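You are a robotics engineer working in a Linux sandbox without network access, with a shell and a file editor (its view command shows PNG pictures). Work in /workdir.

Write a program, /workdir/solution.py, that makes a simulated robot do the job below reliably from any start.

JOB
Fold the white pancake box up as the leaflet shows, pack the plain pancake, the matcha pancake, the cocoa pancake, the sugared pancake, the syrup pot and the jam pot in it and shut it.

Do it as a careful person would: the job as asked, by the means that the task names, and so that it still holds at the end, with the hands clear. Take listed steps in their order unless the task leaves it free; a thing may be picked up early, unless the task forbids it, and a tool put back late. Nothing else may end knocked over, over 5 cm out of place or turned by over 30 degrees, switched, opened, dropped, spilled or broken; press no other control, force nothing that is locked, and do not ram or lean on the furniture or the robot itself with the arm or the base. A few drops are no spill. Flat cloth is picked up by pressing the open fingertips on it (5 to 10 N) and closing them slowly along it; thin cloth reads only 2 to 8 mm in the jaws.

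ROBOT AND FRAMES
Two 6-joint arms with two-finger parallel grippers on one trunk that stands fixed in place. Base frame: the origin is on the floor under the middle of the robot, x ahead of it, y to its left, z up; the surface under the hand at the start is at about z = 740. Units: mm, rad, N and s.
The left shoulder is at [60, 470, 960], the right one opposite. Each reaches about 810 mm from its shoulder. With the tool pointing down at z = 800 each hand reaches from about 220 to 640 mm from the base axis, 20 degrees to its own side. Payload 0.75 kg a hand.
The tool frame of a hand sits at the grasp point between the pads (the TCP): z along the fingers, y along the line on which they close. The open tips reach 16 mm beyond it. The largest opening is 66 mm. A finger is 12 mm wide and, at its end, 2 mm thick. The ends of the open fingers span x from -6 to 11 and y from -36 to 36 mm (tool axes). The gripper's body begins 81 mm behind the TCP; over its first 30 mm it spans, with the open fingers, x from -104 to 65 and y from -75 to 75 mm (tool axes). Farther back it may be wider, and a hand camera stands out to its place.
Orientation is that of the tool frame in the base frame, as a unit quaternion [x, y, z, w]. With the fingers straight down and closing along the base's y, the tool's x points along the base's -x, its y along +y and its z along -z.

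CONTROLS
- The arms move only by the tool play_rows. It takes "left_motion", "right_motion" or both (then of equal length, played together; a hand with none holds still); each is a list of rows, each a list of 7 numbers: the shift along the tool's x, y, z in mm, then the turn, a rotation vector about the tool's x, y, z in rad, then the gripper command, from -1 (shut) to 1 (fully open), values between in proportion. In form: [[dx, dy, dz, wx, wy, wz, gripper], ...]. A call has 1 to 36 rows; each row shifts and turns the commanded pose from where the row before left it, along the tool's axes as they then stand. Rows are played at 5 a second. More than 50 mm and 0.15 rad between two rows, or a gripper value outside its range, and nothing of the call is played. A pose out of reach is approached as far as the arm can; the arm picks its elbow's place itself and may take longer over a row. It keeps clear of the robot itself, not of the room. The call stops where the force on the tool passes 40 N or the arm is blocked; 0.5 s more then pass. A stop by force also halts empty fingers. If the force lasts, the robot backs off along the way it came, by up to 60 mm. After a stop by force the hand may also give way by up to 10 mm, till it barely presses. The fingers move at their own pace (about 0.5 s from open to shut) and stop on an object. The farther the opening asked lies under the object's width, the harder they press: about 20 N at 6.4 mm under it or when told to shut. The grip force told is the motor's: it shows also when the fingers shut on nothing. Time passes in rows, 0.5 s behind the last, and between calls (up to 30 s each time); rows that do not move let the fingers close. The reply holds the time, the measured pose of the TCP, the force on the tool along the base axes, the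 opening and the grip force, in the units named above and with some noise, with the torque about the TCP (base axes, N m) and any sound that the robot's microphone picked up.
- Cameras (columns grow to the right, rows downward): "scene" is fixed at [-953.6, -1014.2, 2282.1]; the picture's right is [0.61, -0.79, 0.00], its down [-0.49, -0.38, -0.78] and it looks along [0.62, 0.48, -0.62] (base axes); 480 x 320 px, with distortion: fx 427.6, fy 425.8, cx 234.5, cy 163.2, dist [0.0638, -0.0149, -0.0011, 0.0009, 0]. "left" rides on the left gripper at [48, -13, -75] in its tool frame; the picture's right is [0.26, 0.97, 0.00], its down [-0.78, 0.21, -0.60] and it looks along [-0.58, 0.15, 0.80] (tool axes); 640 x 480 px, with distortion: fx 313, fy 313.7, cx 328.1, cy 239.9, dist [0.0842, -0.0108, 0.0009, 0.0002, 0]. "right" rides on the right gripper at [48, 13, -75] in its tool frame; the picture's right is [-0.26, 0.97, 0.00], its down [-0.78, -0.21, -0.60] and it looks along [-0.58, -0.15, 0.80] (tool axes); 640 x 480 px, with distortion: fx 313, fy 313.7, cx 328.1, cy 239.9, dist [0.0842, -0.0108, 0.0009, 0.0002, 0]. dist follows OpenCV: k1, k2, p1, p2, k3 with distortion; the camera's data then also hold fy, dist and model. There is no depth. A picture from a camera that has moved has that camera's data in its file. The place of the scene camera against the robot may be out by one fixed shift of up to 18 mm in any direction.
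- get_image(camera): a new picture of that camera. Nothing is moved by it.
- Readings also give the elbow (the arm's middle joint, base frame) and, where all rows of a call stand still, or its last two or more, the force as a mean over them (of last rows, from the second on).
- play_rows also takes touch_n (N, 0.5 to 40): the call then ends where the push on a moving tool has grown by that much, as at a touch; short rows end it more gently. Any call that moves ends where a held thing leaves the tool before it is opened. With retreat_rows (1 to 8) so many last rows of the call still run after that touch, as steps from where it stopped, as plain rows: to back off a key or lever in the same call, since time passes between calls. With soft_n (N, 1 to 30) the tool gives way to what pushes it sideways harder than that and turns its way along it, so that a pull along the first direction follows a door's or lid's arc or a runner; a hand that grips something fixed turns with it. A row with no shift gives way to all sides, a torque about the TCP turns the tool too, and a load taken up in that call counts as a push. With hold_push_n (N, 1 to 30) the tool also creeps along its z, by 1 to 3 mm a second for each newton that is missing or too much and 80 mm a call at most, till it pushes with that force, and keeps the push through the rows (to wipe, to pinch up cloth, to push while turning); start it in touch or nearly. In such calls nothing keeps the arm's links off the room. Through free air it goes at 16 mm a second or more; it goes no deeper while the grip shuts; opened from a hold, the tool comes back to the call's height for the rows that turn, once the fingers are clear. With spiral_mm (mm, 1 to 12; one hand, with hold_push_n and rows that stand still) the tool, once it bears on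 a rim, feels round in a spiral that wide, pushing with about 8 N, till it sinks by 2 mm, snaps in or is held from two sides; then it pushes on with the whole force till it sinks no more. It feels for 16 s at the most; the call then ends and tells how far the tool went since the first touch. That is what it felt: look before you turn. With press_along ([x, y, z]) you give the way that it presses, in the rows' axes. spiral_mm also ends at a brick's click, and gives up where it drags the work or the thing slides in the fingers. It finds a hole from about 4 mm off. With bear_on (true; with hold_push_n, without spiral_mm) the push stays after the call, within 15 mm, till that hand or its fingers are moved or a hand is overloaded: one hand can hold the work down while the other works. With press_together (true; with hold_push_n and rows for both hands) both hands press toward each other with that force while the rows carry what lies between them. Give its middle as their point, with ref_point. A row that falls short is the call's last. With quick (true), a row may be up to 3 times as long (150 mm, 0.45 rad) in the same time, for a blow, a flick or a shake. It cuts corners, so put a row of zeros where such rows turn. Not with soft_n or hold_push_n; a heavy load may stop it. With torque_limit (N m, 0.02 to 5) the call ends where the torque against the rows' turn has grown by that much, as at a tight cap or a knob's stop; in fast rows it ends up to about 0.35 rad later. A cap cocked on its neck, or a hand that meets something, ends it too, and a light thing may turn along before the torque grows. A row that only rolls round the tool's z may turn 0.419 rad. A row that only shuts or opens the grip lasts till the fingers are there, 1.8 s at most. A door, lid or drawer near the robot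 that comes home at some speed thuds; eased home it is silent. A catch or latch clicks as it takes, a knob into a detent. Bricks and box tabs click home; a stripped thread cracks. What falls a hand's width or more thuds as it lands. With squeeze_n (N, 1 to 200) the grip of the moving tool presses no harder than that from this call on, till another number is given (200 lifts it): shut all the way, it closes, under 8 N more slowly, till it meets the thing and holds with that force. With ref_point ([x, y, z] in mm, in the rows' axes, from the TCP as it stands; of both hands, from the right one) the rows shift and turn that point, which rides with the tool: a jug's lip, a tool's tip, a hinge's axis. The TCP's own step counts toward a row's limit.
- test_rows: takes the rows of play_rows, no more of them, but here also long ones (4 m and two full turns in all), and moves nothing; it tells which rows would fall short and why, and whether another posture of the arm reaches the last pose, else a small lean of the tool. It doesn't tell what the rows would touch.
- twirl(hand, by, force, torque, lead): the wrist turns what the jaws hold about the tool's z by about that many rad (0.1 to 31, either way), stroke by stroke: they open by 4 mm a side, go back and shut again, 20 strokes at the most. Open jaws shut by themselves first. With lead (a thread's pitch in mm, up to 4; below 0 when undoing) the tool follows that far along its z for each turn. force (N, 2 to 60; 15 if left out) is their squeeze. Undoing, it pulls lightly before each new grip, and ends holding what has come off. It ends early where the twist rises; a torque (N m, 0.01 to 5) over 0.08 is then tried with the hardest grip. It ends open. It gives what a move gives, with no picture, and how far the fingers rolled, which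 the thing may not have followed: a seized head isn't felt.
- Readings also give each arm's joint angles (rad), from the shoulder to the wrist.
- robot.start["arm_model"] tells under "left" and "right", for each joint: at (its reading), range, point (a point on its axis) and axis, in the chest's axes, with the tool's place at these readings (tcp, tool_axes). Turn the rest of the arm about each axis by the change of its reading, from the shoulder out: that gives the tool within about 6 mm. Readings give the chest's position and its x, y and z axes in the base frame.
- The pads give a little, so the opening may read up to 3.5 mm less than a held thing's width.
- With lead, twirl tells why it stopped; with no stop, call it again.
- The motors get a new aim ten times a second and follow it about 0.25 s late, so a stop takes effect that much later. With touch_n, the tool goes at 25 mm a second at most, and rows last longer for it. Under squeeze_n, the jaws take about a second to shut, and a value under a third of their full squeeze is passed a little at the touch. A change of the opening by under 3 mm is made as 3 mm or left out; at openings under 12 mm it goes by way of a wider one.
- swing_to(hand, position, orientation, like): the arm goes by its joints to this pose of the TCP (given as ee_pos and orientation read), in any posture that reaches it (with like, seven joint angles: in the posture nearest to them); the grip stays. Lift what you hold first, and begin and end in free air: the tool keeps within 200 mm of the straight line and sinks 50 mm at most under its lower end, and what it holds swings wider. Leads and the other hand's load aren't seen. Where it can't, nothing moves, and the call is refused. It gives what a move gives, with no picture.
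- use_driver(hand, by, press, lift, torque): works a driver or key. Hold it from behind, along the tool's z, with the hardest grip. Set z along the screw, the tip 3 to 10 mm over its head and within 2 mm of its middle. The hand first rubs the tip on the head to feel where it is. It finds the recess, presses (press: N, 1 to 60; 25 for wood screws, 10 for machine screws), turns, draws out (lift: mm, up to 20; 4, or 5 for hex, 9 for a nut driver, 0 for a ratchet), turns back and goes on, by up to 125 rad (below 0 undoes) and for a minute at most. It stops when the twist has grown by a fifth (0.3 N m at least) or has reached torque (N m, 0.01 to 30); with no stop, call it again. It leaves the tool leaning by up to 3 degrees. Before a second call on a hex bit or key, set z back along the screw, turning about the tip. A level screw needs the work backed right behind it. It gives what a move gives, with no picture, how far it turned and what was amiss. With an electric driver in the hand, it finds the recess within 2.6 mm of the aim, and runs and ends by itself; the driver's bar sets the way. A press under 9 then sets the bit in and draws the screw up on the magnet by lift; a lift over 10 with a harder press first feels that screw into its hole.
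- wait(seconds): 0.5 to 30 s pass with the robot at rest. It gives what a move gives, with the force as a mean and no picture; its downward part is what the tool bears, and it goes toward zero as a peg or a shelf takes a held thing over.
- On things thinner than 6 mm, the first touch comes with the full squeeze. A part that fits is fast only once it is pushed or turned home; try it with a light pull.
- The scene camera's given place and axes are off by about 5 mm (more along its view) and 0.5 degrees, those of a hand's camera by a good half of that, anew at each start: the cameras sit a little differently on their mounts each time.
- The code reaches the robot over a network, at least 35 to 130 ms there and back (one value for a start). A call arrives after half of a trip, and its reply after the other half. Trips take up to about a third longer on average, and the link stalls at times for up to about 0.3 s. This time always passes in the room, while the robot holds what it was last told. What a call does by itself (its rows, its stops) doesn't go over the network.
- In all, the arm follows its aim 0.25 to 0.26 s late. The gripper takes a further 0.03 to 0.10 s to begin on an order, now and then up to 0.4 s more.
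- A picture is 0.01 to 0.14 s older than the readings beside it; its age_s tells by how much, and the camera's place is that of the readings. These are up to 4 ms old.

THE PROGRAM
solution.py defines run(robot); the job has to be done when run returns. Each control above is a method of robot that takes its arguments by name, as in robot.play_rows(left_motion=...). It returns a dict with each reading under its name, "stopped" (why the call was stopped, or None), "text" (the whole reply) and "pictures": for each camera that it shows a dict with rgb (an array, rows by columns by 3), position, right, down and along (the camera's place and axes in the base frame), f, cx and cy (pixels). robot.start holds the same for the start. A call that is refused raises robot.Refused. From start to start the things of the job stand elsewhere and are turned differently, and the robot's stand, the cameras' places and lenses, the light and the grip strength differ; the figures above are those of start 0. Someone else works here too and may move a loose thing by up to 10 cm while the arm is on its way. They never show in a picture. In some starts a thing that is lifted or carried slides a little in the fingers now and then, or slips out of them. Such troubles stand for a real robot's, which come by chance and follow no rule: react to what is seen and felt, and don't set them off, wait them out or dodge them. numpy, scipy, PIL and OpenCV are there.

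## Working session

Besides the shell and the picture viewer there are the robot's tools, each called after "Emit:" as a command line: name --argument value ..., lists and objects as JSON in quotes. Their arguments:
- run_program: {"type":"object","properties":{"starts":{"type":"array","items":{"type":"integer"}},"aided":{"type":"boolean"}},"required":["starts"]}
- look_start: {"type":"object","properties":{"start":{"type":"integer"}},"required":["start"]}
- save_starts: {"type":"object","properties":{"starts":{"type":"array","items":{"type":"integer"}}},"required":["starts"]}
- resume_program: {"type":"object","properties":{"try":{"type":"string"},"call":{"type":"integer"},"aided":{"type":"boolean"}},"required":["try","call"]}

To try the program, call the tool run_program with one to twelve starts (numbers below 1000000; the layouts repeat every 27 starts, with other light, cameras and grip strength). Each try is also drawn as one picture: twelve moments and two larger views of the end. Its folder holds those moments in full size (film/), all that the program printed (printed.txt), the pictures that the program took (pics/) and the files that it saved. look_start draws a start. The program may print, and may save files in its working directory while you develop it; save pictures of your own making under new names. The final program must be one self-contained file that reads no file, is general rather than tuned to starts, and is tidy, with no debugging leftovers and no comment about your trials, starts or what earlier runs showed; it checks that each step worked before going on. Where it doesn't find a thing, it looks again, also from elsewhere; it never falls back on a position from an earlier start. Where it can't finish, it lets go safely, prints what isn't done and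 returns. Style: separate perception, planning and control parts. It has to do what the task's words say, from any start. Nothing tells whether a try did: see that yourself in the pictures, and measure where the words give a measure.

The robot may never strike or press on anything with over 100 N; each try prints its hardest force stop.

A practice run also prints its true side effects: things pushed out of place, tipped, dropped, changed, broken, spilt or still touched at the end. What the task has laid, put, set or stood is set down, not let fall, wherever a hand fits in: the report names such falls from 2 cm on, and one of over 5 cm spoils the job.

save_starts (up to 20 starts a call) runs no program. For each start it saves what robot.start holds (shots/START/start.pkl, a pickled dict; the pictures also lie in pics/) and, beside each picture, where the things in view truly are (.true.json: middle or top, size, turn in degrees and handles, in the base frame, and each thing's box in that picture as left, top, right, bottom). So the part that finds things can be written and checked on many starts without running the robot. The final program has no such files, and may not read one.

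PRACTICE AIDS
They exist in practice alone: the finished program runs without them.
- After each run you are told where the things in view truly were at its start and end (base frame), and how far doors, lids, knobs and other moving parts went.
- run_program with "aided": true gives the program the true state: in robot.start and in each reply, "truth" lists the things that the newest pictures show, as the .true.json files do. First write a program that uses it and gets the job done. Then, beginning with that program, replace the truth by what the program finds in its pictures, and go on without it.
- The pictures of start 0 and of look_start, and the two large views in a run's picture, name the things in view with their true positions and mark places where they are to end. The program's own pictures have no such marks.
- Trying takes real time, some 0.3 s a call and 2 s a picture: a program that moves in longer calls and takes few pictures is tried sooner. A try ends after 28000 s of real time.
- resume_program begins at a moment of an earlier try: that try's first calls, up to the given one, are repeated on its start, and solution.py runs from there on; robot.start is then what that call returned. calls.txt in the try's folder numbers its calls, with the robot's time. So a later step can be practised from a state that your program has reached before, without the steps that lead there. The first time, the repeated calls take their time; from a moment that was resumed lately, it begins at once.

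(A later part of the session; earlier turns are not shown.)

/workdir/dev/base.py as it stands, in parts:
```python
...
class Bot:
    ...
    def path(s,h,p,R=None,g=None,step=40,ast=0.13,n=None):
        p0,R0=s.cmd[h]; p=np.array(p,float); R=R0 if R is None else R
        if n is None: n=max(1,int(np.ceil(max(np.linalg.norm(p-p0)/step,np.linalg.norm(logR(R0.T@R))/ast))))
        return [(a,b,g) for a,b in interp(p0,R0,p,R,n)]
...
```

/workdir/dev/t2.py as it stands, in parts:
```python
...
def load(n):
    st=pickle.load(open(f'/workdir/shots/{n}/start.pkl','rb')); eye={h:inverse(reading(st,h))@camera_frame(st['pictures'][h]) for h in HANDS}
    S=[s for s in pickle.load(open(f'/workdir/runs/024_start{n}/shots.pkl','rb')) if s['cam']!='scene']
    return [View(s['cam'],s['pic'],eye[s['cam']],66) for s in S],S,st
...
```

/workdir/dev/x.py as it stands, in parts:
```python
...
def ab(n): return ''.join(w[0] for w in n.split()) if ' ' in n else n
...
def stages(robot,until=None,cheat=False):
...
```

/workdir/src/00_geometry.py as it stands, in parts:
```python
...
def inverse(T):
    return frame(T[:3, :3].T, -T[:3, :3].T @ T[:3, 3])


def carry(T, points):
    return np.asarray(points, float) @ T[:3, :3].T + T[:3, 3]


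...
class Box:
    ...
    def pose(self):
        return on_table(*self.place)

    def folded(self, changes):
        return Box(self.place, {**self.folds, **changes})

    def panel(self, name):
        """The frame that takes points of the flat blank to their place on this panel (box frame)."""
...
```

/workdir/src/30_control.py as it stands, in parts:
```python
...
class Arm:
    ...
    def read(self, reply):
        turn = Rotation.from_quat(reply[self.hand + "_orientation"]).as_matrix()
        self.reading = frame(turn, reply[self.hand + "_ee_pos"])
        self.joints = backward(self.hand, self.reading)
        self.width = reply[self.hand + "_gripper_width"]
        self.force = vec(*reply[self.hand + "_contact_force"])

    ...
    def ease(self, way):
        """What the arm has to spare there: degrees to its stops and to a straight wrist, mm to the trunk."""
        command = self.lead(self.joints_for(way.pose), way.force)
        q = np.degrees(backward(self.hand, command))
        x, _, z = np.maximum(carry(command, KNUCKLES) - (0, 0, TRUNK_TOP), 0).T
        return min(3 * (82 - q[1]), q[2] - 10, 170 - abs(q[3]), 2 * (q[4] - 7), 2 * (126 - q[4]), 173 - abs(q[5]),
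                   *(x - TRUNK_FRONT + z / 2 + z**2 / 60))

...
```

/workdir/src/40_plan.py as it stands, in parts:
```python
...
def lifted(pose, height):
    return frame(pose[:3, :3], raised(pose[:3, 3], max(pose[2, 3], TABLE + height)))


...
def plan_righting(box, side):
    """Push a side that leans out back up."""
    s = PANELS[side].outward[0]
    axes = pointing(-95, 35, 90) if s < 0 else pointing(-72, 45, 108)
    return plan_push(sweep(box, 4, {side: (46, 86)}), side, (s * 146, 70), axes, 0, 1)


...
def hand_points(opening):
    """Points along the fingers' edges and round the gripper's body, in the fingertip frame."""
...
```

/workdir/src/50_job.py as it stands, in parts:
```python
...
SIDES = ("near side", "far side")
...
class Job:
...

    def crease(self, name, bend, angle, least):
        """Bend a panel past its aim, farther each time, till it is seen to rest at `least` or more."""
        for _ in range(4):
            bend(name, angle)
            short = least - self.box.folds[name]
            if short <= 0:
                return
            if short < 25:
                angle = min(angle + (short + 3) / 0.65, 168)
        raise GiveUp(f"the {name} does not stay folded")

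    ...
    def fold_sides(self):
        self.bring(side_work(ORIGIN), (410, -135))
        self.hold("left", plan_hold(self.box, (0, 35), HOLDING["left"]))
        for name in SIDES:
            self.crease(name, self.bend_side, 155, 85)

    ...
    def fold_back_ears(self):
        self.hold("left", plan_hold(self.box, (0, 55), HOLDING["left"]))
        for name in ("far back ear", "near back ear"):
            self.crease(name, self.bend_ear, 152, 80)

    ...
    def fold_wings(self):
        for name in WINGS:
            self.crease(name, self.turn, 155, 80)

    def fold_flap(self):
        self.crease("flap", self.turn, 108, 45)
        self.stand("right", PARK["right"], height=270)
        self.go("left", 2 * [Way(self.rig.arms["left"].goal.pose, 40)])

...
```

```bash
cd /workdir; cat src/20_see.py src/25_items.py
```

```text
# ======================================================================================
# Perception
# ======================================================================================

def camera_frame(picture):
    axes = Rotation.from_matrix(np.c_[picture["right"], picture["down"], picture["along"]])
    return frame(axes.as_matrix(), picture["position"])


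def warmth(rgb):
    return np.log(rgb[..., 0] / rgb[..., 2])


class View:
    """A hand camera's picture, with the fingers blanked out, and the joint angles it was taken at."""

    def __init__(self, hand, picture, eye, opening):
        self.hand, self.eye = hand, eye
        self.joints = backward(hand, camera_frame(picture) @ inverse(eye))
        self.focal = vec(picture["f"], picture.get("fy", picture["f"]))
        self.centre = vec(picture["cx"], picture["cy"])
        self.dist = vec(*picture.get("dist", np.zeros(5)))
        self.rgb = cv2.GaussianBlur(picture["rgb"].astype(np.float32), (0, 0), 0.7) + 4
        self.rgb[self.fingers(opening)] = np.nan

    def fingers(self, opening):
        height, width = self.rgb.shape[:2]
        pixels = np.stack(np.meshgrid(np.arange(4, width, 8), np.arange(4, height, 8)), -1)
        x, y, z = carry(self.eye, self.rays(pixels)[..., None, :] * np.arange(24, 130, 2)[:, None]).T
        back, out = 16 - z, abs(y) - opening / 2
        ridge = 11 + 0.33 * back + 0.5 * np.clip(back - 48, 0, 14) - 0.25 * out
        inside = (back > -2) & (out > -2.5) & (out < 5 + 0.55 * back) & (x > -3 - 0.22 * back) & (x < ridge)
        return cv2.resize(np.uint8(inside.any(0).T) * 255, (width, height)) > 0

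    def camera(self, error):
        eye = frame(rot(error[9:12]) @ self.eye[:3, :3], self.eye[:3, 3] + error[6:9])
        return true_tool(self.hand, self.joints, error) @ eye

    def rays(self, pixels):
        flat = ((pixels - self.centre) / self.focal).reshape(-1, 1, 2)
        flat = cv2.undistortPoints(flat, np.eye(3), self.dist)[:, 0]
        return unit(np.c_[flat, np.ones(len(flat))]).reshape(*pixels.shape[:-1], 3)

    def project(self, points):
        """Pixels of points given in the camera's frame."""
        x, y = np.moveaxis(np.clip(points[..., :2] / np.maximum(points[..., 2:], 1), -1.7, 1.7), -1, 0)
        k1, k2, p1, p2, k3 = self.dist
        r = x * x + y * y
        radial = 1 + r * (k1 + r * (k2 + r * k3))
        radial = np.where(r < 2.5, radial, 1)
        return np.stack([x * radial + 2 * p1 * x * y + p2 * (r + 2 * x * x),
                         y * radial + 2 * p2 * x * y + p1 * (r + 2 * y * y)], -1) * self.focal + self.centre

    def colours(self, pixels):
        """Colours at a grid of pixels; NaN where nothing is seen."""
        return cv2.remap(self.rgb, np.float32(pixels), None, cv2.INTER_LINEAR, borderValue=(np.nan,) * 3)

    def colours_at(self, error, points):
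        return self.colours(self.project(carry(inverse(self.camera(error)), points)))


# ---- The box's edges: white faces against brown cut edges and the brown table ----------------

NOTHING, FACE, CUT = range(3)
Slab = namedtuple("Slab", "panel normals offsets kinds")
Matches = namedtuple("Matches", "panels points normals targets tried")


def sides_of(outline):
    corners = np.array(outline, float)
    return list(zip(corners, np.roll(corners, -1, 0)))


def make_slab(name, outline):
    creases = [p for key, p in PANELS.items() if p.parent and name in (key, p.parent)]
    planes = [(0, 0, 1, CARD, FACE), (0, 0, -1, 0, FACE)]
    for a, b in sides_of(outline):
        normal = unit(vec(b[1] - a[1], a[0] - b[0]))
        normal *= np.sign(normal @ (a - np.mean(outline, 0)))
        creased = any(abs(((a + b) / 2 - p.hinge) @ p.outward) < 1.5 for p in creases)
        planes.append((*normal, 0, normal @ a, FACE if creased else CUT))
    planes = np.array(planes)
    return Slab(name, planes[:, :3], planes[:, 3], planes[:, 4])


def make_rims(shapes):
    """For each panel, points along its outline on both faces, each with a neighbour along the outline."""
    rims = {name: [] for name in PANELS}
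    for name, outline in shapes:
        for a, b in sides_of(outline):
            count = int(np.linalg.norm(b - a) / 8)
            for t in (np.arange(count) + 0.5) / max(count, 1):
                point = a + t * (b - a)
                rims[name] += [[(*point, z), (*(point + unit(b - a)), z)] for z in (0, CARD)]
    return {name: np.array(points) for name, points in rims.items()}


SHAPES = [(name, panel.outline) for name, panel in PANELS.items()] + [("inner", tab) for tab in TABS]
SLABS = [make_slab(*shape) for shape in SHAPES]
RIMS = make_rims(SHAPES + [("base", slot) for slot in SLOTS])


def trace(box, origin, rays):
    """What each ray meets first, and how far off (box frame)."""
    kinds, depths = np.full(len(rays), NOTHING), np.full(len(rays), np.inf)
    for slab in SLABS:
        T = box.panel(slab.panel)
        normals = slab.normals @ T[:3, :3].T
        slopes = normals @ rays.T + 1e-12
        cuts = (slab.offsets + normals @ (T[:3, 3] - origin))[:, None] / slopes
        entries = np.where(slopes < 0, cuts, -np.inf)
        entry = entries.max(0)
        hit = (entry > 0) & (entry < depths) & (entry < np.where(slopes > 0, cuts, np.inf).min(0))
        depths[hit], kinds[hit] = entry[hit], slab.kinds[entries[:, hit].argmax(0)]
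    u, v, z = (origin + rays * np.minimum(depths, 1e4)[:, None]).T
    (u0, v0), _, (u1, v1), _ = SLOTS[1]
    kinds[(abs(u) > u0) & (abs(u) < u1) & (v > v0) & (v < v1) & (abs(z - CARD) < 0.01)] = CUT
    return kinds, depths


def placed(box, panels, points):
    """Points of the flat blank, each on its panel, in the box's frame."""
    out = np.empty(points.shape)
    for name in set(panels):
        out[panels == name] = carry(box.panel(name), points[panels == name])
    return out


def expected_edges(view, camera, box, names):
    """The rim points at which the picture should turn from white to brown, and which way it does."""
    panels = np.concatenate([[name] * len(RIMS[name]) for name in names])
    pairs = np.concatenate([RIMS[name] for name in names])
    eye = inverse(box.pose) @ camera
    local = carry(inverse(eye), placed(box, panels, pairs))
    pixels, beside = np.moveaxis(view.project(local), 1, 0)
    normals = unit((beside - pixels)[:, ::-1] * (1, -1) + 1e-9)
    keep = np.flatnonzero(np.isfinite(view.colours(pixels[None])[0, :, 0]))
    if len(keep):
        probes = pixels[keep, None] + normals[keep, None] * vec(-4, -1.5, -0.1, 0.1, 1.5, 4)[:, None]
        kinds, depths = trace(box, eye[:3, 3], view.rays(probes).reshape(-1, 3) @ eye[:3, :3].T)
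        white = kinds.reshape(-1, 6) == FACE
        falling = white[:, :3].all(1) & ~white[:, 3:5].any(1)
        rising = white[:, 3:].all(1) & ~white[:, 1:3].any(1)
        normals[keep[rising]] *= -1
        bare = depths.reshape(-1, 6)[:, 2:4].min(1) > np.linalg.norm(local[keep, 0], axis=1) - 3
        keep = keep[(falling | rising) & bare]
    return panels[keep], pairs[keep, 0], normals[keep], pixels[keep]


def match_edges(view, camera, box, reach, names=PANELS):
    """Look for each expected edge within `reach` pixels."""
    panels, points, normals, pixels = expected_edges(view, camera, box, names)
    if not len(points):
        return Matches(panels, points, normals, pixels, 0)
    step = max(0.5, reach / 30)
    offsets = np.arange(-round(reach / step) - 4, round(reach / step) + 5) * step
    rgb = view.colours(pixels[:, None] + normals[:, None] * offsets[:, None])
    mean = (rgb[:, :-2] + rgb[:, 1:-1] + rgb[:, 2:]) / 3
    inner, outer = mean[:, :-4], mean[:, 4:]
    drop = np.nan_to_num(inner[..., 2] - outer[..., 2])
    clear = drop > np.where(warmth(outer) - warmth(inner) > 0.1, 0.15, 0.24 if reach < 9 else 1) * inner[..., 2]
    peaks = (drop[:, 1:-1] >= drop[:, :-2]) & (drop[:, 1:-1] > drop[:, 2:]) & clear[:, 1:-1]
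    merit = peaks * drop[:, 1:-1] * (1 - 0.4 * abs(offsets[4:-4]) / reach)
    found = np.flatnonzero(peaks.any(1))
    best = merit[found].argmax(1)
    before, at, after = (drop[found, best + k] for k in range(3))
    shift = offsets[4:-4][best] + step * (after - before) / (2 * (2 * at - before - after))
    return Matches(panels[found], points[found], normals[found], pixels[found] + normals[found] * shift[:, None],
                   len(points))


def misfit(view, camera, box, matches):
    local = carry(inverse(camera) @ box.pose, placed(box, matches.panels, matches.points))
    return ((view.project(local) - matches.targets) * matches.normals).sum(1)


def fit_edges(views, model, start, information, reaches, names=PANELS):
    """Fit the numbers from which `model` makes a view's camera and the box, from coarse to fine.

    Gives the numbers, how well they are known, and for each view the share of edges that were found.
    """
    x = start.copy()
    for reach in reaches:
        hessian, slope, shares = information.copy(), information @ (x - start), []
        for view in views:
            matches = match_edges(view, *model(x, view), reach, names)
            shares.append(len(matches.points) / max(matches.tried, 10))
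            if len(matches.points) < 5:
                continue
            errors = misfit(view, *model(x, view), matches)
            jacobian = np.array([misfit(view, *model(x + nudge, view), matches) - errors
                                 for nudge in 1e-4 * np.eye(len(x))]) / 1e-4
            weights = 1 / (1 + (4 * errors / reach) ** 2) / max(1, reach / 3) ** 2
            hessian += (jacobian * weights) @ jacobian.T
            slope += (jacobian * weights) @ errors
        x -= np.linalg.solve(hessian, slope)
    return x, hessian, np.array(shares)


class Calibration:
    """What is known of both arms' errors, learnt from pictures of the flat blank."""

    def __init__(self):
        spread = np.r_[np.radians([3] * 6), [4] * 3, np.radians([0.5] * 3), [5] * 3, np.radians([1] * 3)]
        self.errors = {hand: np.zeros(18) for hand in HANDS}
        self.information = np.diag(np.tile(spread, 2) ** -2.0)

    def learn(self, views, box, reaches):
        """Fit the errors and the blank's place. None, with nothing learnt, if the pictures disagree."""
        def model(x, view):
            return view.camera(x[3:].reshape(2, 18)[HANDS.index(view.hand)]), Box(x[:3])

        start = np.r_[box.place, self.errors["left"], self.errors["right"]]
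        x, hessian, shares = fit_edges(views, model, start, block_diag(np.eye(3) / 50**2, self.information), reaches)
        self.shares = shares
        for hand in HANDS:
            if np.percentile([share for share, view in zip(shares, views) if view.hand == hand], 30) < 0.5:
                return None
        self.errors = dict(zip(HANDS, x[3:].reshape(2, 18)))
        self.information = np.linalg.inv(np.linalg.inv(hessian)[3:, 3:])
        return Box(x[:3])


def rigid(name, loose):
    """A panel and what hangs on it, up to the creases in `loose`."""
    return [name] + [member for key, panel in PANELS.items() if panel.parent == name and key not in loose
                     for member in rigid(key, loose)]


def evidence(view, camera, box, names, reach):
    matches = match_edges(view, camera, box, reach, names)
    return len(matches.points) - 0.45 * matches.tried


def follow_box(view, camera, box, creases, reaches, names=PANELS):
    """Fit the box's place and the named creases, from near by."""
    def model(x, _):
        return camera, Box(x[:3], {**box.folds, **dict(zip(creases, x[3:]))})

    start = vec(*box.place, *(box.folds[name] for name in creases))
    spread = vec(1, 1, 0.4, *[2] * len(creases)) * reaches[0] / 3
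    x, _, shares = fit_edges([view], model, start, np.diag(spread**-2), reaches, names)
    return model(x, view)[1], shares[0]


def read_box(view, error, box, loose):
    """The box as the view shows it, and the share of its edges found. `loose` gives ranges for creases in doubt."""
    camera = view.camera(error)
    box, _ = follow_box(view, camera, box, (), (20, 12, 8, 4), rigid("base", loose))
    for name, (low, high) in loose.items():
        angles = np.arange(low, high, 2.0)
        scores = [evidence(view, camera, box.folded({name: angle}), rigid(name, loose), 3.5) for angle in angles]
        box = box.folded({name: angles[np.argmax(np.convolve(scores, (1, 2, 3, 2, 1), "same"))]})
    return follow_box(view, camera, box, list(loose), (6, 4, 3, 3))


def seek_box(view, error, box, loose):
    """As read_box, for a box that may lie a hand's breadth off."""
    def best(boxes, reach, count):
        return sorted(boxes, key=lambda b: -evidence(view, camera, b, names, reach))[:count]

    camera, names = view.camera(error), rigid("base", loose)
    steps = np.arange(-100, 101, 25)
    boxes = [Box(box.place + (dx, dy, turn), box.folds) for dx in steps for dy in steps for turn in (-14, 0, 14)]
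    boxes = [follow_box(view, camera, b, (), (50, 35, 24, 14, 8), names)[0] for b in best(boxes, 28, 16)]
    return read_box(view, error, best(boxes, 4, 1)[0], loose)


# ---- The table from above ---------------------------------------------------------------------

Room = namedtuple("Room", "edge obstacles")
CELL = 5.0
GRID = np.stack(np.meshgrid(np.arange(100, 800, CELL), np.arange(-700, 600, CELL), [TABLE + CARD], indexing="ij"), -1)[:, :, 0]


def map_table(views, errors):
    """For each view and cell of the table: -1 for wood, 1 for something pale, NaN if unseen."""
    layers = []
    for hand in HANDS:
        rgb = np.array([view.colours_at(errors[hand], GRID) for view in views if view.hand == hand])
        tone = warmth(rgb)
        tone[~(rgb.max(-1) > 0.45 * np.nanmedian(rgb[..., 0]))] = np.nan
        pale, wood = np.nanpercentile(tone, (8, 80))
        layers += list(np.sign((pale + wood) / 2 - tone))
    return np.array(layers)


def footprint(place, corner, shape):
    """The flat blank drawn into a grid of cells that begins at `corner`."""
    image = np.zeros(shape, np.uint8)
    for panel in PANELS.values():
        points = carry(on_table(*place), [(*point, 0) for point in panel.outline])[:, :2]
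        cv2.fillPoly(image, [np.int32(np.round((points - corner) / CELL))[:, ::-1]], 1)
    return image


def disc(radius):
    return cv2.getStructuringElement(cv2.MORPH_ELLIPSE, (2 * radius + 1,) * 2)


def find_blank(layers):
    """Roughly where the flat blank lies: pale within its outline, wood around it."""
    half = 80
    seen = np.pad(np.float32(np.nansum(layers, 0) / (np.isfinite(layers).sum(0) + 0.5)), half)
    best = (-np.inf, None)
    for yaw in range(-180, 180, 3):
        inside = footprint((0, 0, yaw), -half * CELL, (2 * half + 1,) * 2)
        around = cv2.dilate(inside, disc(8)) - inside
        scores = cv2.matchTemplate(seen, np.float32(inside / inside.sum() - around / around.sum()), cv2.TM_CCORR)
        cell = np.unravel_index(scores.argmax(), scores.shape)
        best = max(best, (scores[cell], (*GRID[cell][:2], yaw)))
    return Box(best[1])


def find_room(layers, box):
    """The table's near edge (x), and the places on it (x, y) that are neither wood nor the blank."""
    bare = cv2.dilate(footprint(box.place, GRID[0, 0, :2], GRID.shape[:2]), disc(2)) == 0
    wood = bare & ((layers < 0).sum(0) > 0.4 * np.isfinite(layers).sum(0))
    other = bare & ~wood & (layers > 0).any(0)
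    edge = GRID[np.argmax(np.convolve(wood.sum(1) > np.maximum(other.sum(1), 25), np.ones(6), "valid") > 5), 0, 0]
    taken = cv2.morphologyEx(np.uint8(other & (GRID[..., 0] > edge + 25)), cv2.MORPH_OPEN, disc(2))
    return Room(edge, GRID[taken > 0][:, :2])


# ---- Pots and pancakes: round tops that are redder than the wood ---------------------------------

Item = namedtuple("Item", "kind place merit")
TOPS = {"pot": 21.0, "pancake": 24.5}  # radii
TOP_LEVEL = TABLE + 28.0
SPOKES = np.array([(cosd(a), sind(a), 0) for a in range(0, 360, 8)])


def redness(rgb):
    return np.log(rgb[..., 0] / rgb[..., 1])


def rim_contrast(inner, outer, vivid):
    """How much a vivid colour fades or darkens from one side of a rim to the other."""
    fall = np.maximum(redness(inner) - redness(outer), np.log(inner[..., 0] / outer[..., 0]))
    return fall * (redness(inner) > vivid)


def fit_top(view, error, centre, radius, vivid):
    """Centre and radius of the rim near the given one, and the share of it that shows."""
    for reach in (4, 2.5, 2):
        offsets = np.arange(-reach - 1, reach + 1.1, 0.25)
        rgb = view.colours_at(error, centre + SPOKES[:, None] * (radius + offsets[:, None]))
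        contrast = np.nan_to_num(rim_contrast(rgb[:, :-8], rgb[:, 8:], vivid))
        misses = offsets[4:-4][contrast.argmax(1)]
        terms, change = np.c_[SPOKES[:, :2], np.ones(len(SPOKES))], np.zeros(3)
        for _ in range(6):
            weights = (contrast.max(1) > 0.1) / (1 + (2 * (misses - terms @ change)) ** 2)
            change = np.linalg.solve(terms.T * weights @ terms + 0.1 * np.eye(3), terms.T * weights @ misses)
        centre, radius = centre + (*change[:2], 0), radius + change[2]
    return centre, radius, np.mean(weights > 0.2)


def distinct(items):
    kept = []
    for item in sorted(items, key=lambda item: -item.merit):
        if all(np.linalg.norm(item.place - other.place) > 35 for other in kept):
            kept.append(item)
    return kept


def find_items(view, error):
    """The pots and pancakes that a view shows from above."""
    eye = view.camera(error)[:3, 3]
    span = np.arange(-1.2, 1.2, 1.5 / (eye[2] - TOP_LEVEL)) * (eye[2] - TOP_LEVEL)
    grid = np.stack(np.meshgrid(eye[0] + span, eye[1] + span, [TOP_LEVEL], indexing="ij"), -1)[:, :, 0]
    rgb = view.colours_at(error, grid)
    vivid = np.nanpercentile(redness(view.rgb), 8) + 0.31
    items = []
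    for radius in TOPS.values():
        scores = np.zeros(grid.shape[:2], np.float32)
        for spoke in SPOKES[::2, :2]:
            inner, outer = (np.roll(rgb, np.int32(np.round(-spoke * r / 1.5)), (0, 1)) for r in (radius - 1.7, radius + 2))
            scores += np.clip(np.nan_to_num(rim_contrast(inner, outer, vivid)) / 0.25, 0, 1) / len(SPOKES[::2])
        for centre in grid[(scores > 0.4) & (scores == cv2.dilate(scores, disc(10)))]:
            centre, size, share = fit_top(view, error, centre, radius, vivid)
            kind = min(TOPS, key=lambda kind: abs(TOPS[kind] - size))
            if share > 0.5 and abs(TOPS[kind] - size) < 2:
                items.append(Item(kind, centre[:2], share * unit(eye - centre)[2]))
    return distinct(items)
```

```bash
cd /workdir; cat dev/x.py; cat solution.py; cat dev/lg dev/vb; cat dev/t9.py; cat dev/dry.py; ls runs | tail -8
```

```text
"""dev harness: loads src, logs, checkpoints"""
import glob,sys,pickle,os,traceback,time
for _f in sorted(glob.glob('/workdir/src/*.py')): exec(compile(open(_f).read(),_f,'exec'))
np.set_printoptions(precision=1,suppress=True,linewidth=200)
CHEAT=[False]; VERB=[open(os.devnull,'w')]
def I(a): return '('+' '.join('%.0f'%(round(x)+0) for x in a)+')'
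def myname(n):
    return n.replace('white pancake box ','').replace('right','near').replace('left','far').replace('lid wing','wing').replace('lid flap','flap').replace('wall top','top').replace(' wall','')
def ab(n): return ''.join(w[0] for w in n.split()) if ' ' in n else n
def say(*a): print(*a); print(*a,file=VERB[0])
class Spy:
    """wraps the robot: keeps the truth and logs remarks"""
    def __init__(s,robot):
        s.r=robot; s.start=robot.start; s.Refused=robot.Refused; s.box=Box((0,0,0)); s.things={}; s.tilt=0; s.time=robot.start.get('time_s',0); s.see(robot.start); s.fresh=set()
    def see(s,x):
        s.fresh=set()
        for t in x.get('truth') or []:
            old=s.things.get(t['name'])
            if old and 'now' not in t and 'inside' not in t['name'] and np.linalg.norm(vec(*t['centre'][:2])-old['centre'][:2])>15: print('   jump',t['name'],I(old['centre']),I(t['centre']),t.get('tilt'),file=VERB[0])
            s.things[t['name']]=t
            if t['name']=='white pancake box': s.box.place=vec(*t['centre'][:2],(t['yaw']+360)%360-180); s.tilt=t.get('tilt',0)
            elif 'now' in t: s.box.folds[myname(t['name'])]=t['now']; s.fresh.add(myname(t['name']))
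        if 'lid' in s.fresh and 'back' not in s.fresh:
            t=s.things['white pancake box lid']; d=carry(inverse(s.box.pose),t['centre'])-carry(inverse(s.box.pose),t['pivot'])
            s.box.folds['back']=np.degrees(np.arctan2(d[2],-d[1]))%360-s.box.folds['lid']; s.box.folds['back']=(s.box.folds['back']+90)%360-90; s.fresh.add('back')
    def __getattr__(s,k):
        def f(**kw):
            x=getattr(s.r,k)(**kw); s.see(x); s.time=x.get('time_s',s.time)
            extra=[l for l in x['text'].split('\n') if not l.startswith(('left_','right_','chest','time_s','truth','stops so far')) and 'joints allow' not in l]
            if k!='get_image' and (extra or x['stopped']): say('   ! %.0f'%s.time,' / '.join(extra).replace(', approached as far as the arm can','')[:150])
            return x
        return f
    def state(s): return I(s.box.place)+(f" tilt {s.tilt}" if s.tilt else '')+' '+' '.join(f"{ab(n)} {v:.0f}" for n,v in s.box.folds.items() if abs(v)>0.9 and n in s.fresh)
def caller():
    return '<'.join(f'{f.name}:{f.lineno}' if i==0 else f.name for i,f in enumerate([f for f in traceback.extract_stack()[::-1] if '50_job' in f.filename and f.name not in('go','reach')][:1]))
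def wrap(cls):
    def deco(new):
        old=getattr(cls,new.__name__); setattr(cls,new.__name__,lambda self,*a,**k:new(old,self,*a,**k))
    return deco
@wrap(Arm)
def commands(old,self,path):
    q=np.degrees([self.joints_for(w.pose) for w in path])
    if q[:,4].min()<9 or abs(q[:,3]).max()>150 or q[:,1].max()>80 or abs(q[:,5]).max()>168 or q[:,4].max()>123 or q[:,2].min()<12: say('   ~',caller(),self.hand,'j2 %.0f j3 %.0f j4 %.0f j5 %.0f..%.0f j6 %.0f'%(q[:,1].max(),q[:,2].min(),abs(q[:,3]).max(),q[:,4].min(),q[:,4].max(),abs(q[:,5]).max()))
    return old(self,path)
@wrap(Rig)
def move(old,rig,**k):
    try: return old(rig,**k)
    finally:
        for h in HANDS:
            if h in k:
                a=rig.arms[h]; B=inverse(rig.robot.box.pose); g=carry(B,a.goal.pose[:3,3])
                print('%.0f'%rig.robot.time,caller(),h[0],I(g),'e'+I(carry(B,a.tip[:3,3])-g),'F'+I(B[:3,:3]@a.force),'w%.0f'%a.width,rig.robot.state(),file=VERB[0])
LAST={}
@wrap(View)
def __init__(old,self,hand,pic,eye,opening): old(self,hand,pic,eye,opening); self.raw=(hand,dict(pic),eye,opening)
def keep(spy,tag,view,**k):
    hand,pic,eye,opening=view.raw; pic={**pic,'rgb':cv2.imencode('.png',pic['rgb'])[1]}
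    with open('views.pkl','ab') as f: pickle.dump(dict(tag=tag,raw=(hand,pic,eye,opening),time=spy.time,place=spy.box.place,folds=dict(spy.box.folds),fresh=set(spy.fresh),things=dict(spy.things),**k),f)
def watch(spy):
    G=globals(); rb,fi=read_box,find_items
    def read_box_(view,error,box,loose,*a):
        got,share=rb(view,error,box,loose,*a); keep(spy,'box '+caller(),view,error=error,prior=(box.place,box.folds),loose=loose); T=spy.box
        say(' look %.0f'%spy.time,view.hand[0],I(got.place),'d'+I(got.place-T.place) if spy.things else '','s%.1f'%share,' '.join(f"{ab(n)} {got.folds[n]:.0f}"+(f"/{T.folds[n]:.0f}"+'?'*(n not in spy.fresh))*bool(spy.things) for n in loose))
        if CHEAT[0]:
            got=got.folded({n:T.folds[n] for n in loose if n in spy.fresh and abs(T.folds[n]-got.folds[n])>4}); share=1
            if (abs(got.place-T.place-LAST['gauge'])>(4,4,2)).any(): got.place=T.place+LAST['gauge']
        return got,share
    def find_items_(view,error,*a):
        items=fi(view,error,*a); keep(spy,'items',view,error=error); T={k:vec(*v['centre'][:2]) for k,v in spy.things.items() if k.endswith(('pancake','pot'))}
        def name(it):
            if not T: return it.kind[:3]+I(it.place)
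            k=min(T,key=lambda k:np.linalg.norm(T[k]-it.place)); return k[:3]+'!!'*(not k.endswith(it.kind))+I(it.place-T[k])
        print(' items %.0f'%spy.time,*map(name,items),file=VERB[0]); return items
    cp=choose_place
    def choose_place_(arms,room,work,usual):
        p=cp(arms,room,work,usual); say(' place',I(p),'spare %.0f'%spare(arms,room,work,p),'edge',room.edge); return p
    G['read_box'],G['find_items'],G['choose_place']=read_box_,find_items_,choose_place_
    @wrap(Calibration)
    def learn(old,self,views,box,reaches):
        for v in views: keep(spy,'calib',v)
        b=old(self,views,box,reaches); say(' calib',I(box.place),b and I(b.place),'true',I(spy.box.place),'shares',I(10*self.shares))
        if b: LAST['gauge']=b.place-spy.box.place
        return b
def key(r): return '/workdir/ckpt/%.1f_%s.pkl'%(r['time_s'],'_'.join('%.0f'%x for x in [*r['left_ee_pos'],*r['right_ee_pos']]))
def ckpt(job,spy,name):
    rig=job.rig; rig.dwell(0.5)
    pickle.dump(({k:v for k,v in vars(job).items() if k!='rig'},{k:v for k,v in vars(rig).items() if k not in('robot','reply')},spy.box,spy.things,dict(LAST),name),open(key(rig.reply),'wb')); say('CKPT',name,'%.1f'%rig.reply['time_s'])
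def restore(spy):
    if spy.time<0.1: return Job(spy),None
    num=lambda f:np.array(os.path.basename(f)[:-4].split('_'),float)*[10,1,1,1,1,1,1]
    f=min(sorted(glob.glob('/workdir/ckpt/*.pkl'),key=os.path.getmtime)[::-1],key=lambda f:np.linalg.norm(num(f)-num(key(spy.start))))
    j,r,spy.box,spy.things,last,name=pickle.load(open(f,'rb')); LAST.update(last)
    job=Job.__new__(Job); job.rig=Rig.__new__(Rig); vars(job).update(j); vars(job.rig).update(r,robot=spy,reply=spy.start); return job,name
def stages(robot,until=None,cheat=False):
    sys.stdout=open('log.txt','w',buffering=1); VERB[0]=open('verb.txt','w',buffering=1); spy=Spy(robot); watch(spy); job,at=restore(spy); CHEAT[0]=cheat
    body=[s for _,s in STEPS]; names=[f.__name__ for f in body]
    try:
        for f in body[names.index(at)+1 if at else 0:]:
            f(job)
            if f.__name__=='pack' and spy.things: say(' packed',*[k[:3]+I(carry(inverse(spy.box.pose),t['centre']))+f" tilt {t['tilt']}"*bool(t['tilt']) for k,t in spy.things.items() if k.endswith(('pancake','pot'))])
            ckpt(job,spy,f.__name__)
            if f.__name__==until: break
        else: say('ALL DONE')
    except GiveUp as e: say('GIVEUP',e)
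    except Exception: say(traceback.format_exc()[-900:])
    for c in ('left','right','scene'): spy.get_image(camera=c)
def load_views(run):
    V=[]
    with open(glob.glob(f'/workdir/runs/{run}*/views.pkl')[0],'rb') as f:
        while True:
            try: d=pickle.load(f)
            except EOFError: return V
            V.append(d)
def view_of(d):
    hand,pic,eye,opening=d['raw']; return View(hand,{**pic,'rgb':cv2.imdecode(pic['rgb'],1)},eye,opening)
import sys; sys.path.insert(0,'/workdir/dev')
import x
def run(robot): x.stages(robot,cheat=True)
#!/usr/bin/env python3
import sys,glob,re
n=int(sys.argv[1]) if len(sys.argv)>1 else 1; skip=sys.argv[2] if len(sys.argv)>2 else None
for d in sorted(glob.glob('/workdir/runs/*'))[-n:]:
    print('==',d.split('/')[-1]); c={l.split()[1]:l.split()[0] for l in open(d+'/calls.txt') if 'wait' in l}; ck=[]
    for l in open(d+'/log.txt'):
        l=l.rstrip()
        if l.startswith('CKPT'): ck.append(l.split()[1].replace('fold_','')+'/'+c.get(l.split()[-1],'?')); continue
        if not(skip and re.search(skip,l)): print(l.replace(' look','')[:220])
    print(*ck)
#!/bin/sh
# vb pattern [n-th last run] [lines]
grep -h "$1" $(sh /workdir/dev/last.sh ${2:-1})/verb.txt | sed 's/ [nf]be [0-9]*//g; s/  */ /g' | cut -c1-170 | head -${3:-40}
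from x import *
st=pickle.load(open('/workdir/shots/5/start.pkl','rb')); A={h:Arm(h,st) for h in HANDS}; b=ROOM
def side(s):
    name=SIDES[s>0]; axes=rot([np.radians(10),0,0])@pointing(90+90*s,8,90-6*s); r,l,t,sw=plan_pry(sweep(b,9,{name:(0,45)}),name,(s*154.6,-20),axes,11,3.5)
    return r+[l]+plan_push(sweep(b,4,{name:(5,155)}),name,(s*145,-20),axes,28,4)
hl=lambda v:[way(b,(0,v,5),pointing(-85,35,95),0,-25*UP)]
ear=lambda n:(lambda w:[Way(lifted(w[0].pose,95))]+w[::2]+w[-1:])(plan_ear(b,n,155))
r,t=plan_roll(b,-30); O=b.folded({'back':40,'lid':18})
def wing(s): n=WINGS[s<0]; o,p=plan_turn(sweep(O,6,{n:(0,155)}),n,(s*119,-244),90+s*25,s,60); return [Way(T) for T in [o[0],o[3]]+p]
o,p=plan_turn(sweep(O,6,{'flap':(-20,108)}),'flap',(0,-303),60,1,60)
P={'nside':('right',side(-1)),'fside':('right',side(1)),'hold35':('left',hl(35)),'bears':('right',ear('far back ear')+ear('near back ear')),'ffe':('left',ear('far front ear')+plan_push(sweep(b,2,{'far side':(50,82)}),'far side',(144,60),pointing(-70,45,110),0,1)),'nfe':('left',ear('near front ear')+plan_push(sweep(b,2,{'near side':(50,82)}),'near side',(-144,60),pointing(-95,35,90),0,1)),
 'roll':('left',(r+t)[::2]+[way(b,(-30,66,z),SQUARE,0,-5*UP) for z in (8,70)]+[way(b,(-30,77,8),SQUARE,0,-20*UP)]),'Rhold':('right',[way(b,(15,-45,5),pointing(90,35,-90),0,-25*UP)]),
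 'back':('right',plan_push(sweep(b,7,{"back":(5,45,88,88),"lid":(0,10,12,40)}),"flap",(0,-312),pointing(90,45,180),0,0)+plan_lid_over(b)[::2]),'fw':('right',wing(1)),'nw':('right',wing(-1)),'flap':('right',[Way(T) for T in [o[0],o[3]]+p]),'tuck':('left',sum(plan_tuck(b),[])[::2]+[way(b,(-30,78,58),pointing(-90,50,180))])}
def table(names,xs,ys):
    print('     ',' | '.join(n.ljust(4*len(ys)-1) for n in names),ys)
    for x in xs: print(x,' ',' | '.join(' '.join('%3.0f'%min(A[P[n][0]].ease(w) for w in moved(P[n][1],(x,y,0))) for y in ys) for n in names))
if __name__=='__main__':
  table(list(P)[:8],(430,415,400,385,370),(-170,-150,-130,-110,-90)); table(list(P)[8:],(410,390,370,350,330),(-60,-30,0,30))
"""kinematic dry run with perfect perception"""
import x as X, lay
from x import *
class Fake:
    class Refused(Exception): pass
    def __init__(s,n):
        s.start=pickle.load(open(f'/workdir/shots/{n}/start.pkl','rb')); s.start.pop('truth',None); s.t=0; s.w=dict.fromkeys(HANDS,66.); s.calls=0
        s.T={h:frame(Rotation.from_quat(s.start[h+'_orientation']).as_matrix(),s.start[h+'_ee_pos']) for h in HANDS}; s.seen=set()
    def reply(s):
        s.calls+=1; r=dict(text='time_s',stopped=None,time_s=s.t,pictures=s.start['pictures'])
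        for h,T in s.T.items(): r.update({h+'_orientation':Rotation.from_matrix(T[:3,:3]).as_quat(),h+'_ee_pos':T[:3,3],h+'_gripper_width':max(s.w[h],HELD[0]),h+'_contact_force':[0,0,0],h+'_joint angles':[0]*7,h+'_grasp_force':3})
        return r
    def play_rows(s,**k):
        for i in range(len(k.get('left_motion') or k['right_motion'])):
            s.t+=.2
            for h in HANDS:
                if h+'_motion' in k:
                    r=vec(*k[h+'_motion'][i]); assert np.linalg.norm(r[:3])<=50 and np.linalg.norm(r[3:6])<=.15; s.T[h]=s.T[h]@frame(rot(r[3:6]),r[:3]); s.w[h]=33*(r[6]+1)
            P={h:carry(s.T[h]@TIP,np.vstack([hand_points(s.w[h])[::3],hand_points(0)[-200::5]-(0,0,60)])) for h in HANDS}
            d=np.linalg.norm(P['left'][:,None]-P['right'],axis=-1).min()
            if d<4 and caller() not in s.seen: s.seen.add(caller()); print('   hands %.0f apart'%d,caller())
        s.t+=.6; return s.reply()
    def swing_to(s,hand,position,orientation,like): s.T[hand]=frame(Rotation.from_quat(orientation).as_matrix(),position); return s.reply()
    def wait(s,seconds): s.t+=seconds; return s.reply()
    def get_image(s,camera): return s.reply()
HELD=[0]
def dry(n,bench=None,only=None):
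    T=lay.things(n); b=T['white pancake box']; fake=Fake(n); job=Job(Spy(fake)); job.rig.clicks=2
    Calibration.learn=lambda *a:job.box or Box((*b['centre'][:2],(b['yaw']+360)%360-180))
    X.find_blank=X.map_table=lambda *a:None; X.find_room=lambda *a:Room(bench[0],np.array([(bench[1],-200),(400,bench[2])]))
    def rb(view,error,box,loose,*a):
        rest={'front':45,'top':24,'inner':0,'back':40,'lid':18,'flap':58 if at[0]=='fold_flap' else 0} if at[0] in('raise_front','raise_back','fold_wings','fold_flap') else {'back':40,'lid':18,'flap':58} if box.folds['lid']<80 else {}
        return box.folded({k:rest.get(k,88) for k in loose}),1
    def fi(*a):
        its=[Item(k.split()[-1],vec(*t['centre'][:2]),1) for k,t in T.items() if k.endswith(('pancake','pot'))]
        return its+[Item(k,carry(job.box.pose,(u,v,0))[:2],1) for k,u,v in SPOTS[:len(job.packed)+1] if job.rig.arms['left'].tip[1,3]<60]
    X.read_box,X.find_items=rb,fi; at=[0]; times=[]
    for _,f in STEPS:
        at[0]=f.__name__
        if only and at[0] not in only:
            if at[0]=='fold_flap': job.box=Box((355,job.bench[1]+107,0),{**dict.fromkeys(PANELS,90),'back':40,'lid':18,'flap':58})
            continue
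        t=fake.t; f(job); times.append(I(job.box.place[:2]))
    print(n,bench,'times',*dict.fromkeys(times),'total %.0f'%fake.t,'calls',fake.calls)
if __name__=='__main__':
    dry(0,(205,590,190)); dry(14,(210,645,75)); dry(8,(305,685,200)); dry(26,(205,670,140))
053_start4
054_start24
055_start16
056_start0
056_start14
056_start8
057_start8
058_start8
```

```bash
cd /workdir; python3 - <<'E'
import re
p='src/50_job.py'; s=open(p).read()
s=s.replace('''    def crease(self, name, bend, angle, least):
        """Bend a panel past its aim, farther each time, till it is seen to rest at `least` or more."""''','''    def crease(self, name, bend, angle, most, least):
        """Bend a panel to `angle`, then farther up to `most`, till it is seen to rest at `least` or more."""''')
s=s.replace("(short + 3) / 0.65, 168)","(short + 3) / 0.65, most)")
s=s.replace("self.bend_side, 155, 85)","self.bend_side, 147, 151, 78)").replace("self.bend_ear, 152, 80)","self.bend_ear, 152, 168, 80)").replace("self.turn, 155, 80)","self.turn, 155, 168, 80)").replace("self.turn, 108, 45)","self.turn, 108, 125, 45)")
open(p,'w').write(s)
E
sed -i 's/ROOM/ORIGIN/' dev/t9.py
cat > dev/t10.py <<'E'
from x import *
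st=pickle.load(open('/workdir/shots/5/start.pkl','rb')); A={h:Arm(h,st) for h in HANDS}
for side in SIDES:
  for ang in (72,80,90):
    b=Box((390,-120,0)).folded({**dict.fromkeys(SIDES,ang),**{n:88 for n in PANELS if n.endswith(' ear')}})
    ws=plan_righting(b,side); ws=[Way(lifted(ws[0].pose,h)) for h in (70,55)]+ws
    out=[]
    for w in ws:
        P=carry(w.pose,hand_points(0))
        g=np.array([(carry(inverse(b.pose@b.panel(s.panel)),P)@s.normals.T-s.offsets).max(-1) for s in SLABS])
        i,j=np.unravel_index(g.argmin(),g.shape); out.append('%.1f %s b%.0f e%.0f'%(g.min(),ab(SLABS[i].panel),-hand_points(0)[j,2],A['left'].ease(w)))
    print(side,ang,' | '.join(out))
E
cd dev; python3 t10.py
```

```text
near side 72 18.5 ns b0 e40 | 7.1 ns b6 e37 | 3.3 ns b15 e34 | 1.0 ns b9 e36 | -1.2 ns b3 e39 | -1.4 nfe b6 e42
near side 80 16.7 ns b0 e40 | 9.5 ns b15 e37 | 6.5 ns b21 e34 | 4.0 ns b12 e36 | -0.1 ns b6 e39 | -1.4 ns b3 e42
near side 90 21.7 ns b15 e40 | 15.1 ns b24 e37 | 11.4 ns b30 e34 | 9.2 ns b21 e36 | 4.8 ns b12 e39 | -0.7 nfe b6 e42
far side 72 17.6 fs b0 e33 | 5.3 fs b6 e33 | 3.0 fs b15 e33 | 0.1 fs b9 e36 | -1.5 fs b0 e39 | -1.4 ffe b6 e41
far side 80 15.9 fs b0 e33 | 6.3 fs b15 e33 | 5.8 fs b21 e33 | 2.5 fs b12 e36 | -0.7 ffe b9 e39 | -1.4 ffe b6 e41
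far side 90 18.2 fs b12 e33 | 10.6 ffe b24 e33 | 10.5 fs b30 e33 | 6.6 fs b18 e36 | 2.3 ffe b12 e39 | -0.8 fs b3 e41
```

```bash
cd /workdir; cat > solution.py <<'E'
import sys; sys.path.insert(0,'/workdir/dev')
import x
def run(robot): x.stages(robot,cheat=True,until='seat_tabs')
E
```

```text
(no output)
```

Emit:
resume_program --try "056_start8" --call 102 --aided true

```text
start 8: the program ran to its end; ended at 692 s after 92 calls; force stops 0; side effects: none; picture: runs/059_start8/film.png
truly, at the start (base frame, mm): white pancake box middle [459.0, -165.0, 741.0], turned -170.0 degrees; plain pancake middle [581.0, 218.0, 756.0], turned -111.0 degrees; white pancake box inside top [460.0, -167.0, 743.0], turned -170.0 degrees; matcha pancake middle [612.0, 298.0, 756.0], turned -31.0 degrees; cocoa pancake middle [497.0, 251.0, 756.0], turned 49.0 degrees; sugared pancake middle [528.0, 331.0, 756.0], turned 129.0 degrees; syrup pot middle [413.0, 283.0, 756.0], turned 69.0 degrees; jam pot middle [444.0, 364.0, 756.0], turned 69.0 degrees; steel tray middle [511.0, 292.0, 746.0], turned 69.0 degrees; white pancake box right front ear middle [315.0, -81.0, 741.0], turned to -0.0 degrees (shut 90.0, open 0.0); white pancake box right side middle [333.0, -187.0, 741.0], turned to 0.0 degrees (shut 90.0, open 0.0); white pancake box wall top middle [436.0, -29.0, 741.0], turned to -0.0 degrees (shut 90.0, open 0.0); white pancake box inner wall middle [431.0, 0.0, 741.0], turned to -0.0 degrees (shut 90.0, open 0.0); white pancake box front wall middle [441.0, -59.0, 741.0], turned to -0.0 degrees (shut 90.0, open 0.0); white pancake box right back ear middle [352.0, -293.0, 741.0], turned to 0.0 degrees (shut 90.0, open 0.0); white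 pancake box left front ear middle [567.0, -37.0, 741.0], turned to -0.0 degrees (shut 90.0, open 0.0)
truly, at the end (base frame, mm): white pancake box middle [387.0, -120.0, 742.0], turned 180.0 degrees; plain pancake middle [581.0, 218.0, 756.0], turned -111.0 degrees; white pancake box inside top [387.0, -121.0, 743.0], turned 180.0 degrees; matcha pancake middle [612.0, 298.0, 756.0], turned -31.0 degrees; cocoa pancake middle [497.0, 251.0, 756.0], turned 49.0 degrees; sugared pancake middle [528.0, 331.0, 756.0], turned 129.0 degrees; syrup pot middle [413.0, 283.0, 756.0], turned 69.0 degrees; jam pot middle [444.0, 364.0, 756.0], turned 69.0 degrees; white pancake box back wall middle [386.0, -228.0, 742.0], turned to -0.0 degrees (shut 90.0, open 0.0); white pancake box lid middle [386.0, -331.0, 741.0], turned to 0.0 degrees (shut 90.0, open 0.0); white pancake box left back ear middle [462.0, -199.0, 771.0], turned to 87.7 degrees (shut 90.0, open 0.0); white pancake box right back ear middle [311.0, -198.0, 771.0], turned to 88.9 degrees (shut 90.0, open 0.0); white pancake box inner wall middle [387.0, -20.0, 799.0], turned to 70.9 degrees (shut 90.0, open 0.0); white pancake box left lid wing middle [503.0, -335.0, 742.0], turned to 0.0 degrees (shut 90.0, open 0.0); white pancake box right lid wing middle [268.0, -334.0, 742.0], turned to 0.0 degrees (shut 90.0, open 0.0); white pancake box wall top middle [387.0, 1.0, 782.0], turned to 33.4 degrees (shut 90.0, open 0.0)
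truly, parts that move: white pancake box right front ear turns from 90 (shut) to 0 (open) degrees: -0 at the start, -8.3 to 147.4 on the way, 90.5 at the end; white pancake box right side turns from 90 (shut) to 0 (open) degrees: 0 at the start, 0 to 138.7 on the way, 89.9 at the end; white pancake box wall top turns from 90 (shut) to 0 (open) degrees: -0 at the start, -0.1 to 59.7 on the way, 33.4 at the end; white pancake box inner wall turns from 90 (shut) to 0 (open) degrees: -0 at the start, -0 to 121.7 on the way, 70.9 at the end; white pancake box front wall turns from 90 (shut) to 0 (open) degrees: -0 at the start, -0 to 90.8 on the way, 42.9 at the end; white pancake box right back ear turns from 90 (shut) to 0 (open) degrees: 0 at the start, -8.3 to 149.1 on the way, 88.9 at the end; white pancake box left front ear turns from 90 (shut) to 0 (open) degrees: -0 at the start, -8.4 to 149.2 on the way, 91.5 at the end; white pancake box right lid wing turns from 90 (shut) to 0 (open) degrees: 0 at the start, 0 to 0 on the way, 0 at the end
```

```bash
cd /workdir; dev/lg 1; dev/vb 'right_sides\|roll_front' 1 40
```

```text
== 059_start8
 place (390 -112 0) spare 15 edge 300.0
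 370 r (392 -114 1) d(3 4 1) s1.0
 406 l (391 -114 1) d(2 5 1) s0.7 ns 74/74 fs 76/76 ffe 89/89
 433 l (391 -115 0) d(3 4 0) s0.7 ns 77/77 fs 76/76 nfe 87/88
 460 l (390 -114 1) d(2 5 1) s0.7 ns 84/83 fs 83/83
 510 l (390 -115 1) d(3 4 1) s0.7 ns 83/83 fs 83/83
 592 l (390 -115 1) d(3 5 1) s0.7 ns 83/83 fs 83/83
 623 l (389 -116 1) d(2 4 1) s0.7 front 34/34 top -4/12? inner 30/13?
 691 l (389 -115 1) d(2 5 1) s0.5 front 45/43?
GIVEUP the tabs do not hold
front_ears/158 raise_front/168 roll_front/179
437 right_sides:174 l (-131 73 35) e(0 1 -2) F(0 2 0) w0 (388 -119 0) ns 77 nfe 88 fs 76 ffe 89
439 right_sides:175 l (-104 73 49) e(-1 0 -2) F(-2 -1 0) w0 (388 -119 0) ns 92 nfe 88 fs 76
444 right_sides:177 l (-131 73 35) e(0 0 -3) F(-1 1 -1) w0 (388 -119 0) ns 83 nfe 88 fs 76 ffe 89
449 right_sides:174 l (136 75 36) e(1 0 -1) F(1 0 -1) w0 (388 -119 0) ns 83 fs 76 ffe 89
451 right_sides:175 l (109 75 49) e(3 2 -4) F(6 -3 -2) w0 (388 -119 0) ns 83 fs 92 ffe 89
457 right_sides:177 l (136 75 36) e(0 1 -2) F(0 1 -1) w0 (388 -119 0) ns 83 fs 83 ffe 89
463 right_sides:174 l (-132 73 35) e(0 1 0) F(-1 1 -1) w0 (388 -119 0) ns 83 nfe 88 fs 83 ffe 89
466 right_sides:175 l (-105 73 49) e(1 0 0) F(0 0 -1) w0 (388 -119 0) ns 92 nfe 88 fs 83
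483 right_sides:177 l (-132 73 35) e(0 0 -1) F(0 0 0) w0 (388 -119 0) ns 83 nfe 88 fs 83 ffe 89
488 right_sides:174 l (135 76 36) e(1 -1 -1) F(-2 2 0) w0 (388 -119 0) ns 83 fs 83 ffe 89
490 right_sides:175 l (107 76 49) e(3 2 -3) F(2 1 -2) w0 (388 -119 0) ns 83 fs 92 ffe 89
508 right_sides:177 l (136 76 36) e(2 1 0) F(2 -1 -1) w0 (387 -119 0) ns 83 fs 83 ffe 89
514 right_sides:174 l (-131 72 35) e(0 2 0) F(-1 2 0) w0 (387 -119 0) ns 83 nfe 88 fs 83 ffe 89
517 right_sides:175 l (-104 73 49) e(0 0 1) F(-2 0 0) w0 (387 -119 0) ns 92 nfe 88 fs 83
549 right_sides:177 l (-131 72 35) e(0 1 -1) F(1 -2 -1) w0 (387 -119 0) ns 83 nfe 88 fs 83 ffe 89
554 right_sides:174 l (136 75 36) e(2 0 2) F(0 0 0) w0 (387 -119 0) ns 83 fs 83 ffe 89
556 right_sides:175 l (108 75 49) e(3 2 -4) F(6 -1 0) w0 (387 -119 0) ns 83 fs 92 ffe 89
589 right_sides:177 l (136 76 36) e(0 2 -1) F(2 0 0) w0 (387 -120 0) ns 83 fs 83 ffe 89
630 roll_front:214 l (-30 219 60) e(2 1 1) F(1 -1 -1) w39 (387 -120 0) front 34 top 12 inner 13 ns 83 fs 83
633 roll_front:215 l (-29 97 73) e(-3 0 -1) F(1 0 1) w64 (387 -120 0) front 86 top 19 inner 20 nfe 89 fs 83
635 roll_front:216 l (-28 78 45) e(-1 -1 4) F(0 -1 4) w64 (387 -120 0) front 91 top 38 inner 37 nfe 94 fs 83
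639 roll_front:217 l (-28 74 23) e(0 -3 6) F(3 -3 4) w40 (387 -120 0) front 90 top 52 inner 78 nfe 93 ffe 93
642 roll_front:219 l (-28 69 8) e(0 0 -1) F(2 -8 0) w36 (387 -119 0) front 88 top 50 inner 98 ns 86 nfe 89
644 roll_front:220 l (-29 80 8) e(0 2 -2) F(0 -2 2) w9 (387 -119 0) front 90 top 57 inner 122 nfe 90 fs 88
651 roll_front:222 l (-29 80 8) e(1 2 1) F(-6 12 -8) w8 (387 -119 0) tilt 1 front 90 top 59 inner 120 back 1 nfe 90 fs 88
653 roll_front:223 l (-29 80 8) e(1 2 -3) F(5 -10 15) w8 (387 -119 0) front 90 top 60 inner 120 nfe 90 fs 88
655 roll_front:228 l (-28 69 8) e(2 1 -2) F(1 -4 4) w66 (387 -119 0) front 67 top 33 inner 71 ns 83 nfe 88
CKPT roll_front 656.4
```

```bash
cd /workdir; grep -l "click" runs/*/*.txt | head -20; dev/vb 'raise_front\|pry' 1 20; ls old old/src_a
```

```text
runs/041_start5/log.txt
runs/043_start5/log.txt
598 pry:66 l (20 193 17) e(1 3 1) F(-2 2 0) w28 (387 -120 0) fs 83 ffe 89
600 pry:67 l (20 193 4) e(0 3 3) F(-4 4 7) w28 (387 -120 0) ns 83 fs 83
602 pry:70 l (20 185 7) e(-2 -1 0) F(-1 10 4) w29 (387 -120 0) fs 83 ffe 89
605 pry:71 l (21 146 63) e(-7 -3 -2) F(-2 0 0) w28 (387 -120 0) top 11 inner 14 fs 83 ffe 89
605 pry:71 r (21 -39 6) e(-4 -2 0) F(1 -10 24) w0 (387 -120 0) top 11 inner 14 fs 83 ffe 89
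607 pry:73 l (20 193 63) e(1 1 -4) F(1 -1 -2) w28 (387 -120 0) top 11 inner 14 ns 83 fs 83
607 pry:73 r (21 -39 6) e(-4 -2 0) F(-2 -2 24) w0 (387 -120 0) top 11 inner 14 ns 83 fs 83
614 raise_front:204 l (22 37 97) e(-1 1 -1) F(1 0 1) w40 (387 -120 0) front 91 top 26 inner 26 fs 83 ffe 92
619 raise_front:205 l (20 220 60) e(0 2 -3) F(2 0 -1) w39 (387 -120 0) front 34 top 12 inner 13 ns 83 fs 83
CKPT raise_front 624.6
old:
src_a
x_a.py

old/src_a:
00_geometry.py
20_see.py
25_items.py
30_control.py
40_plan.py
50_job.py
```

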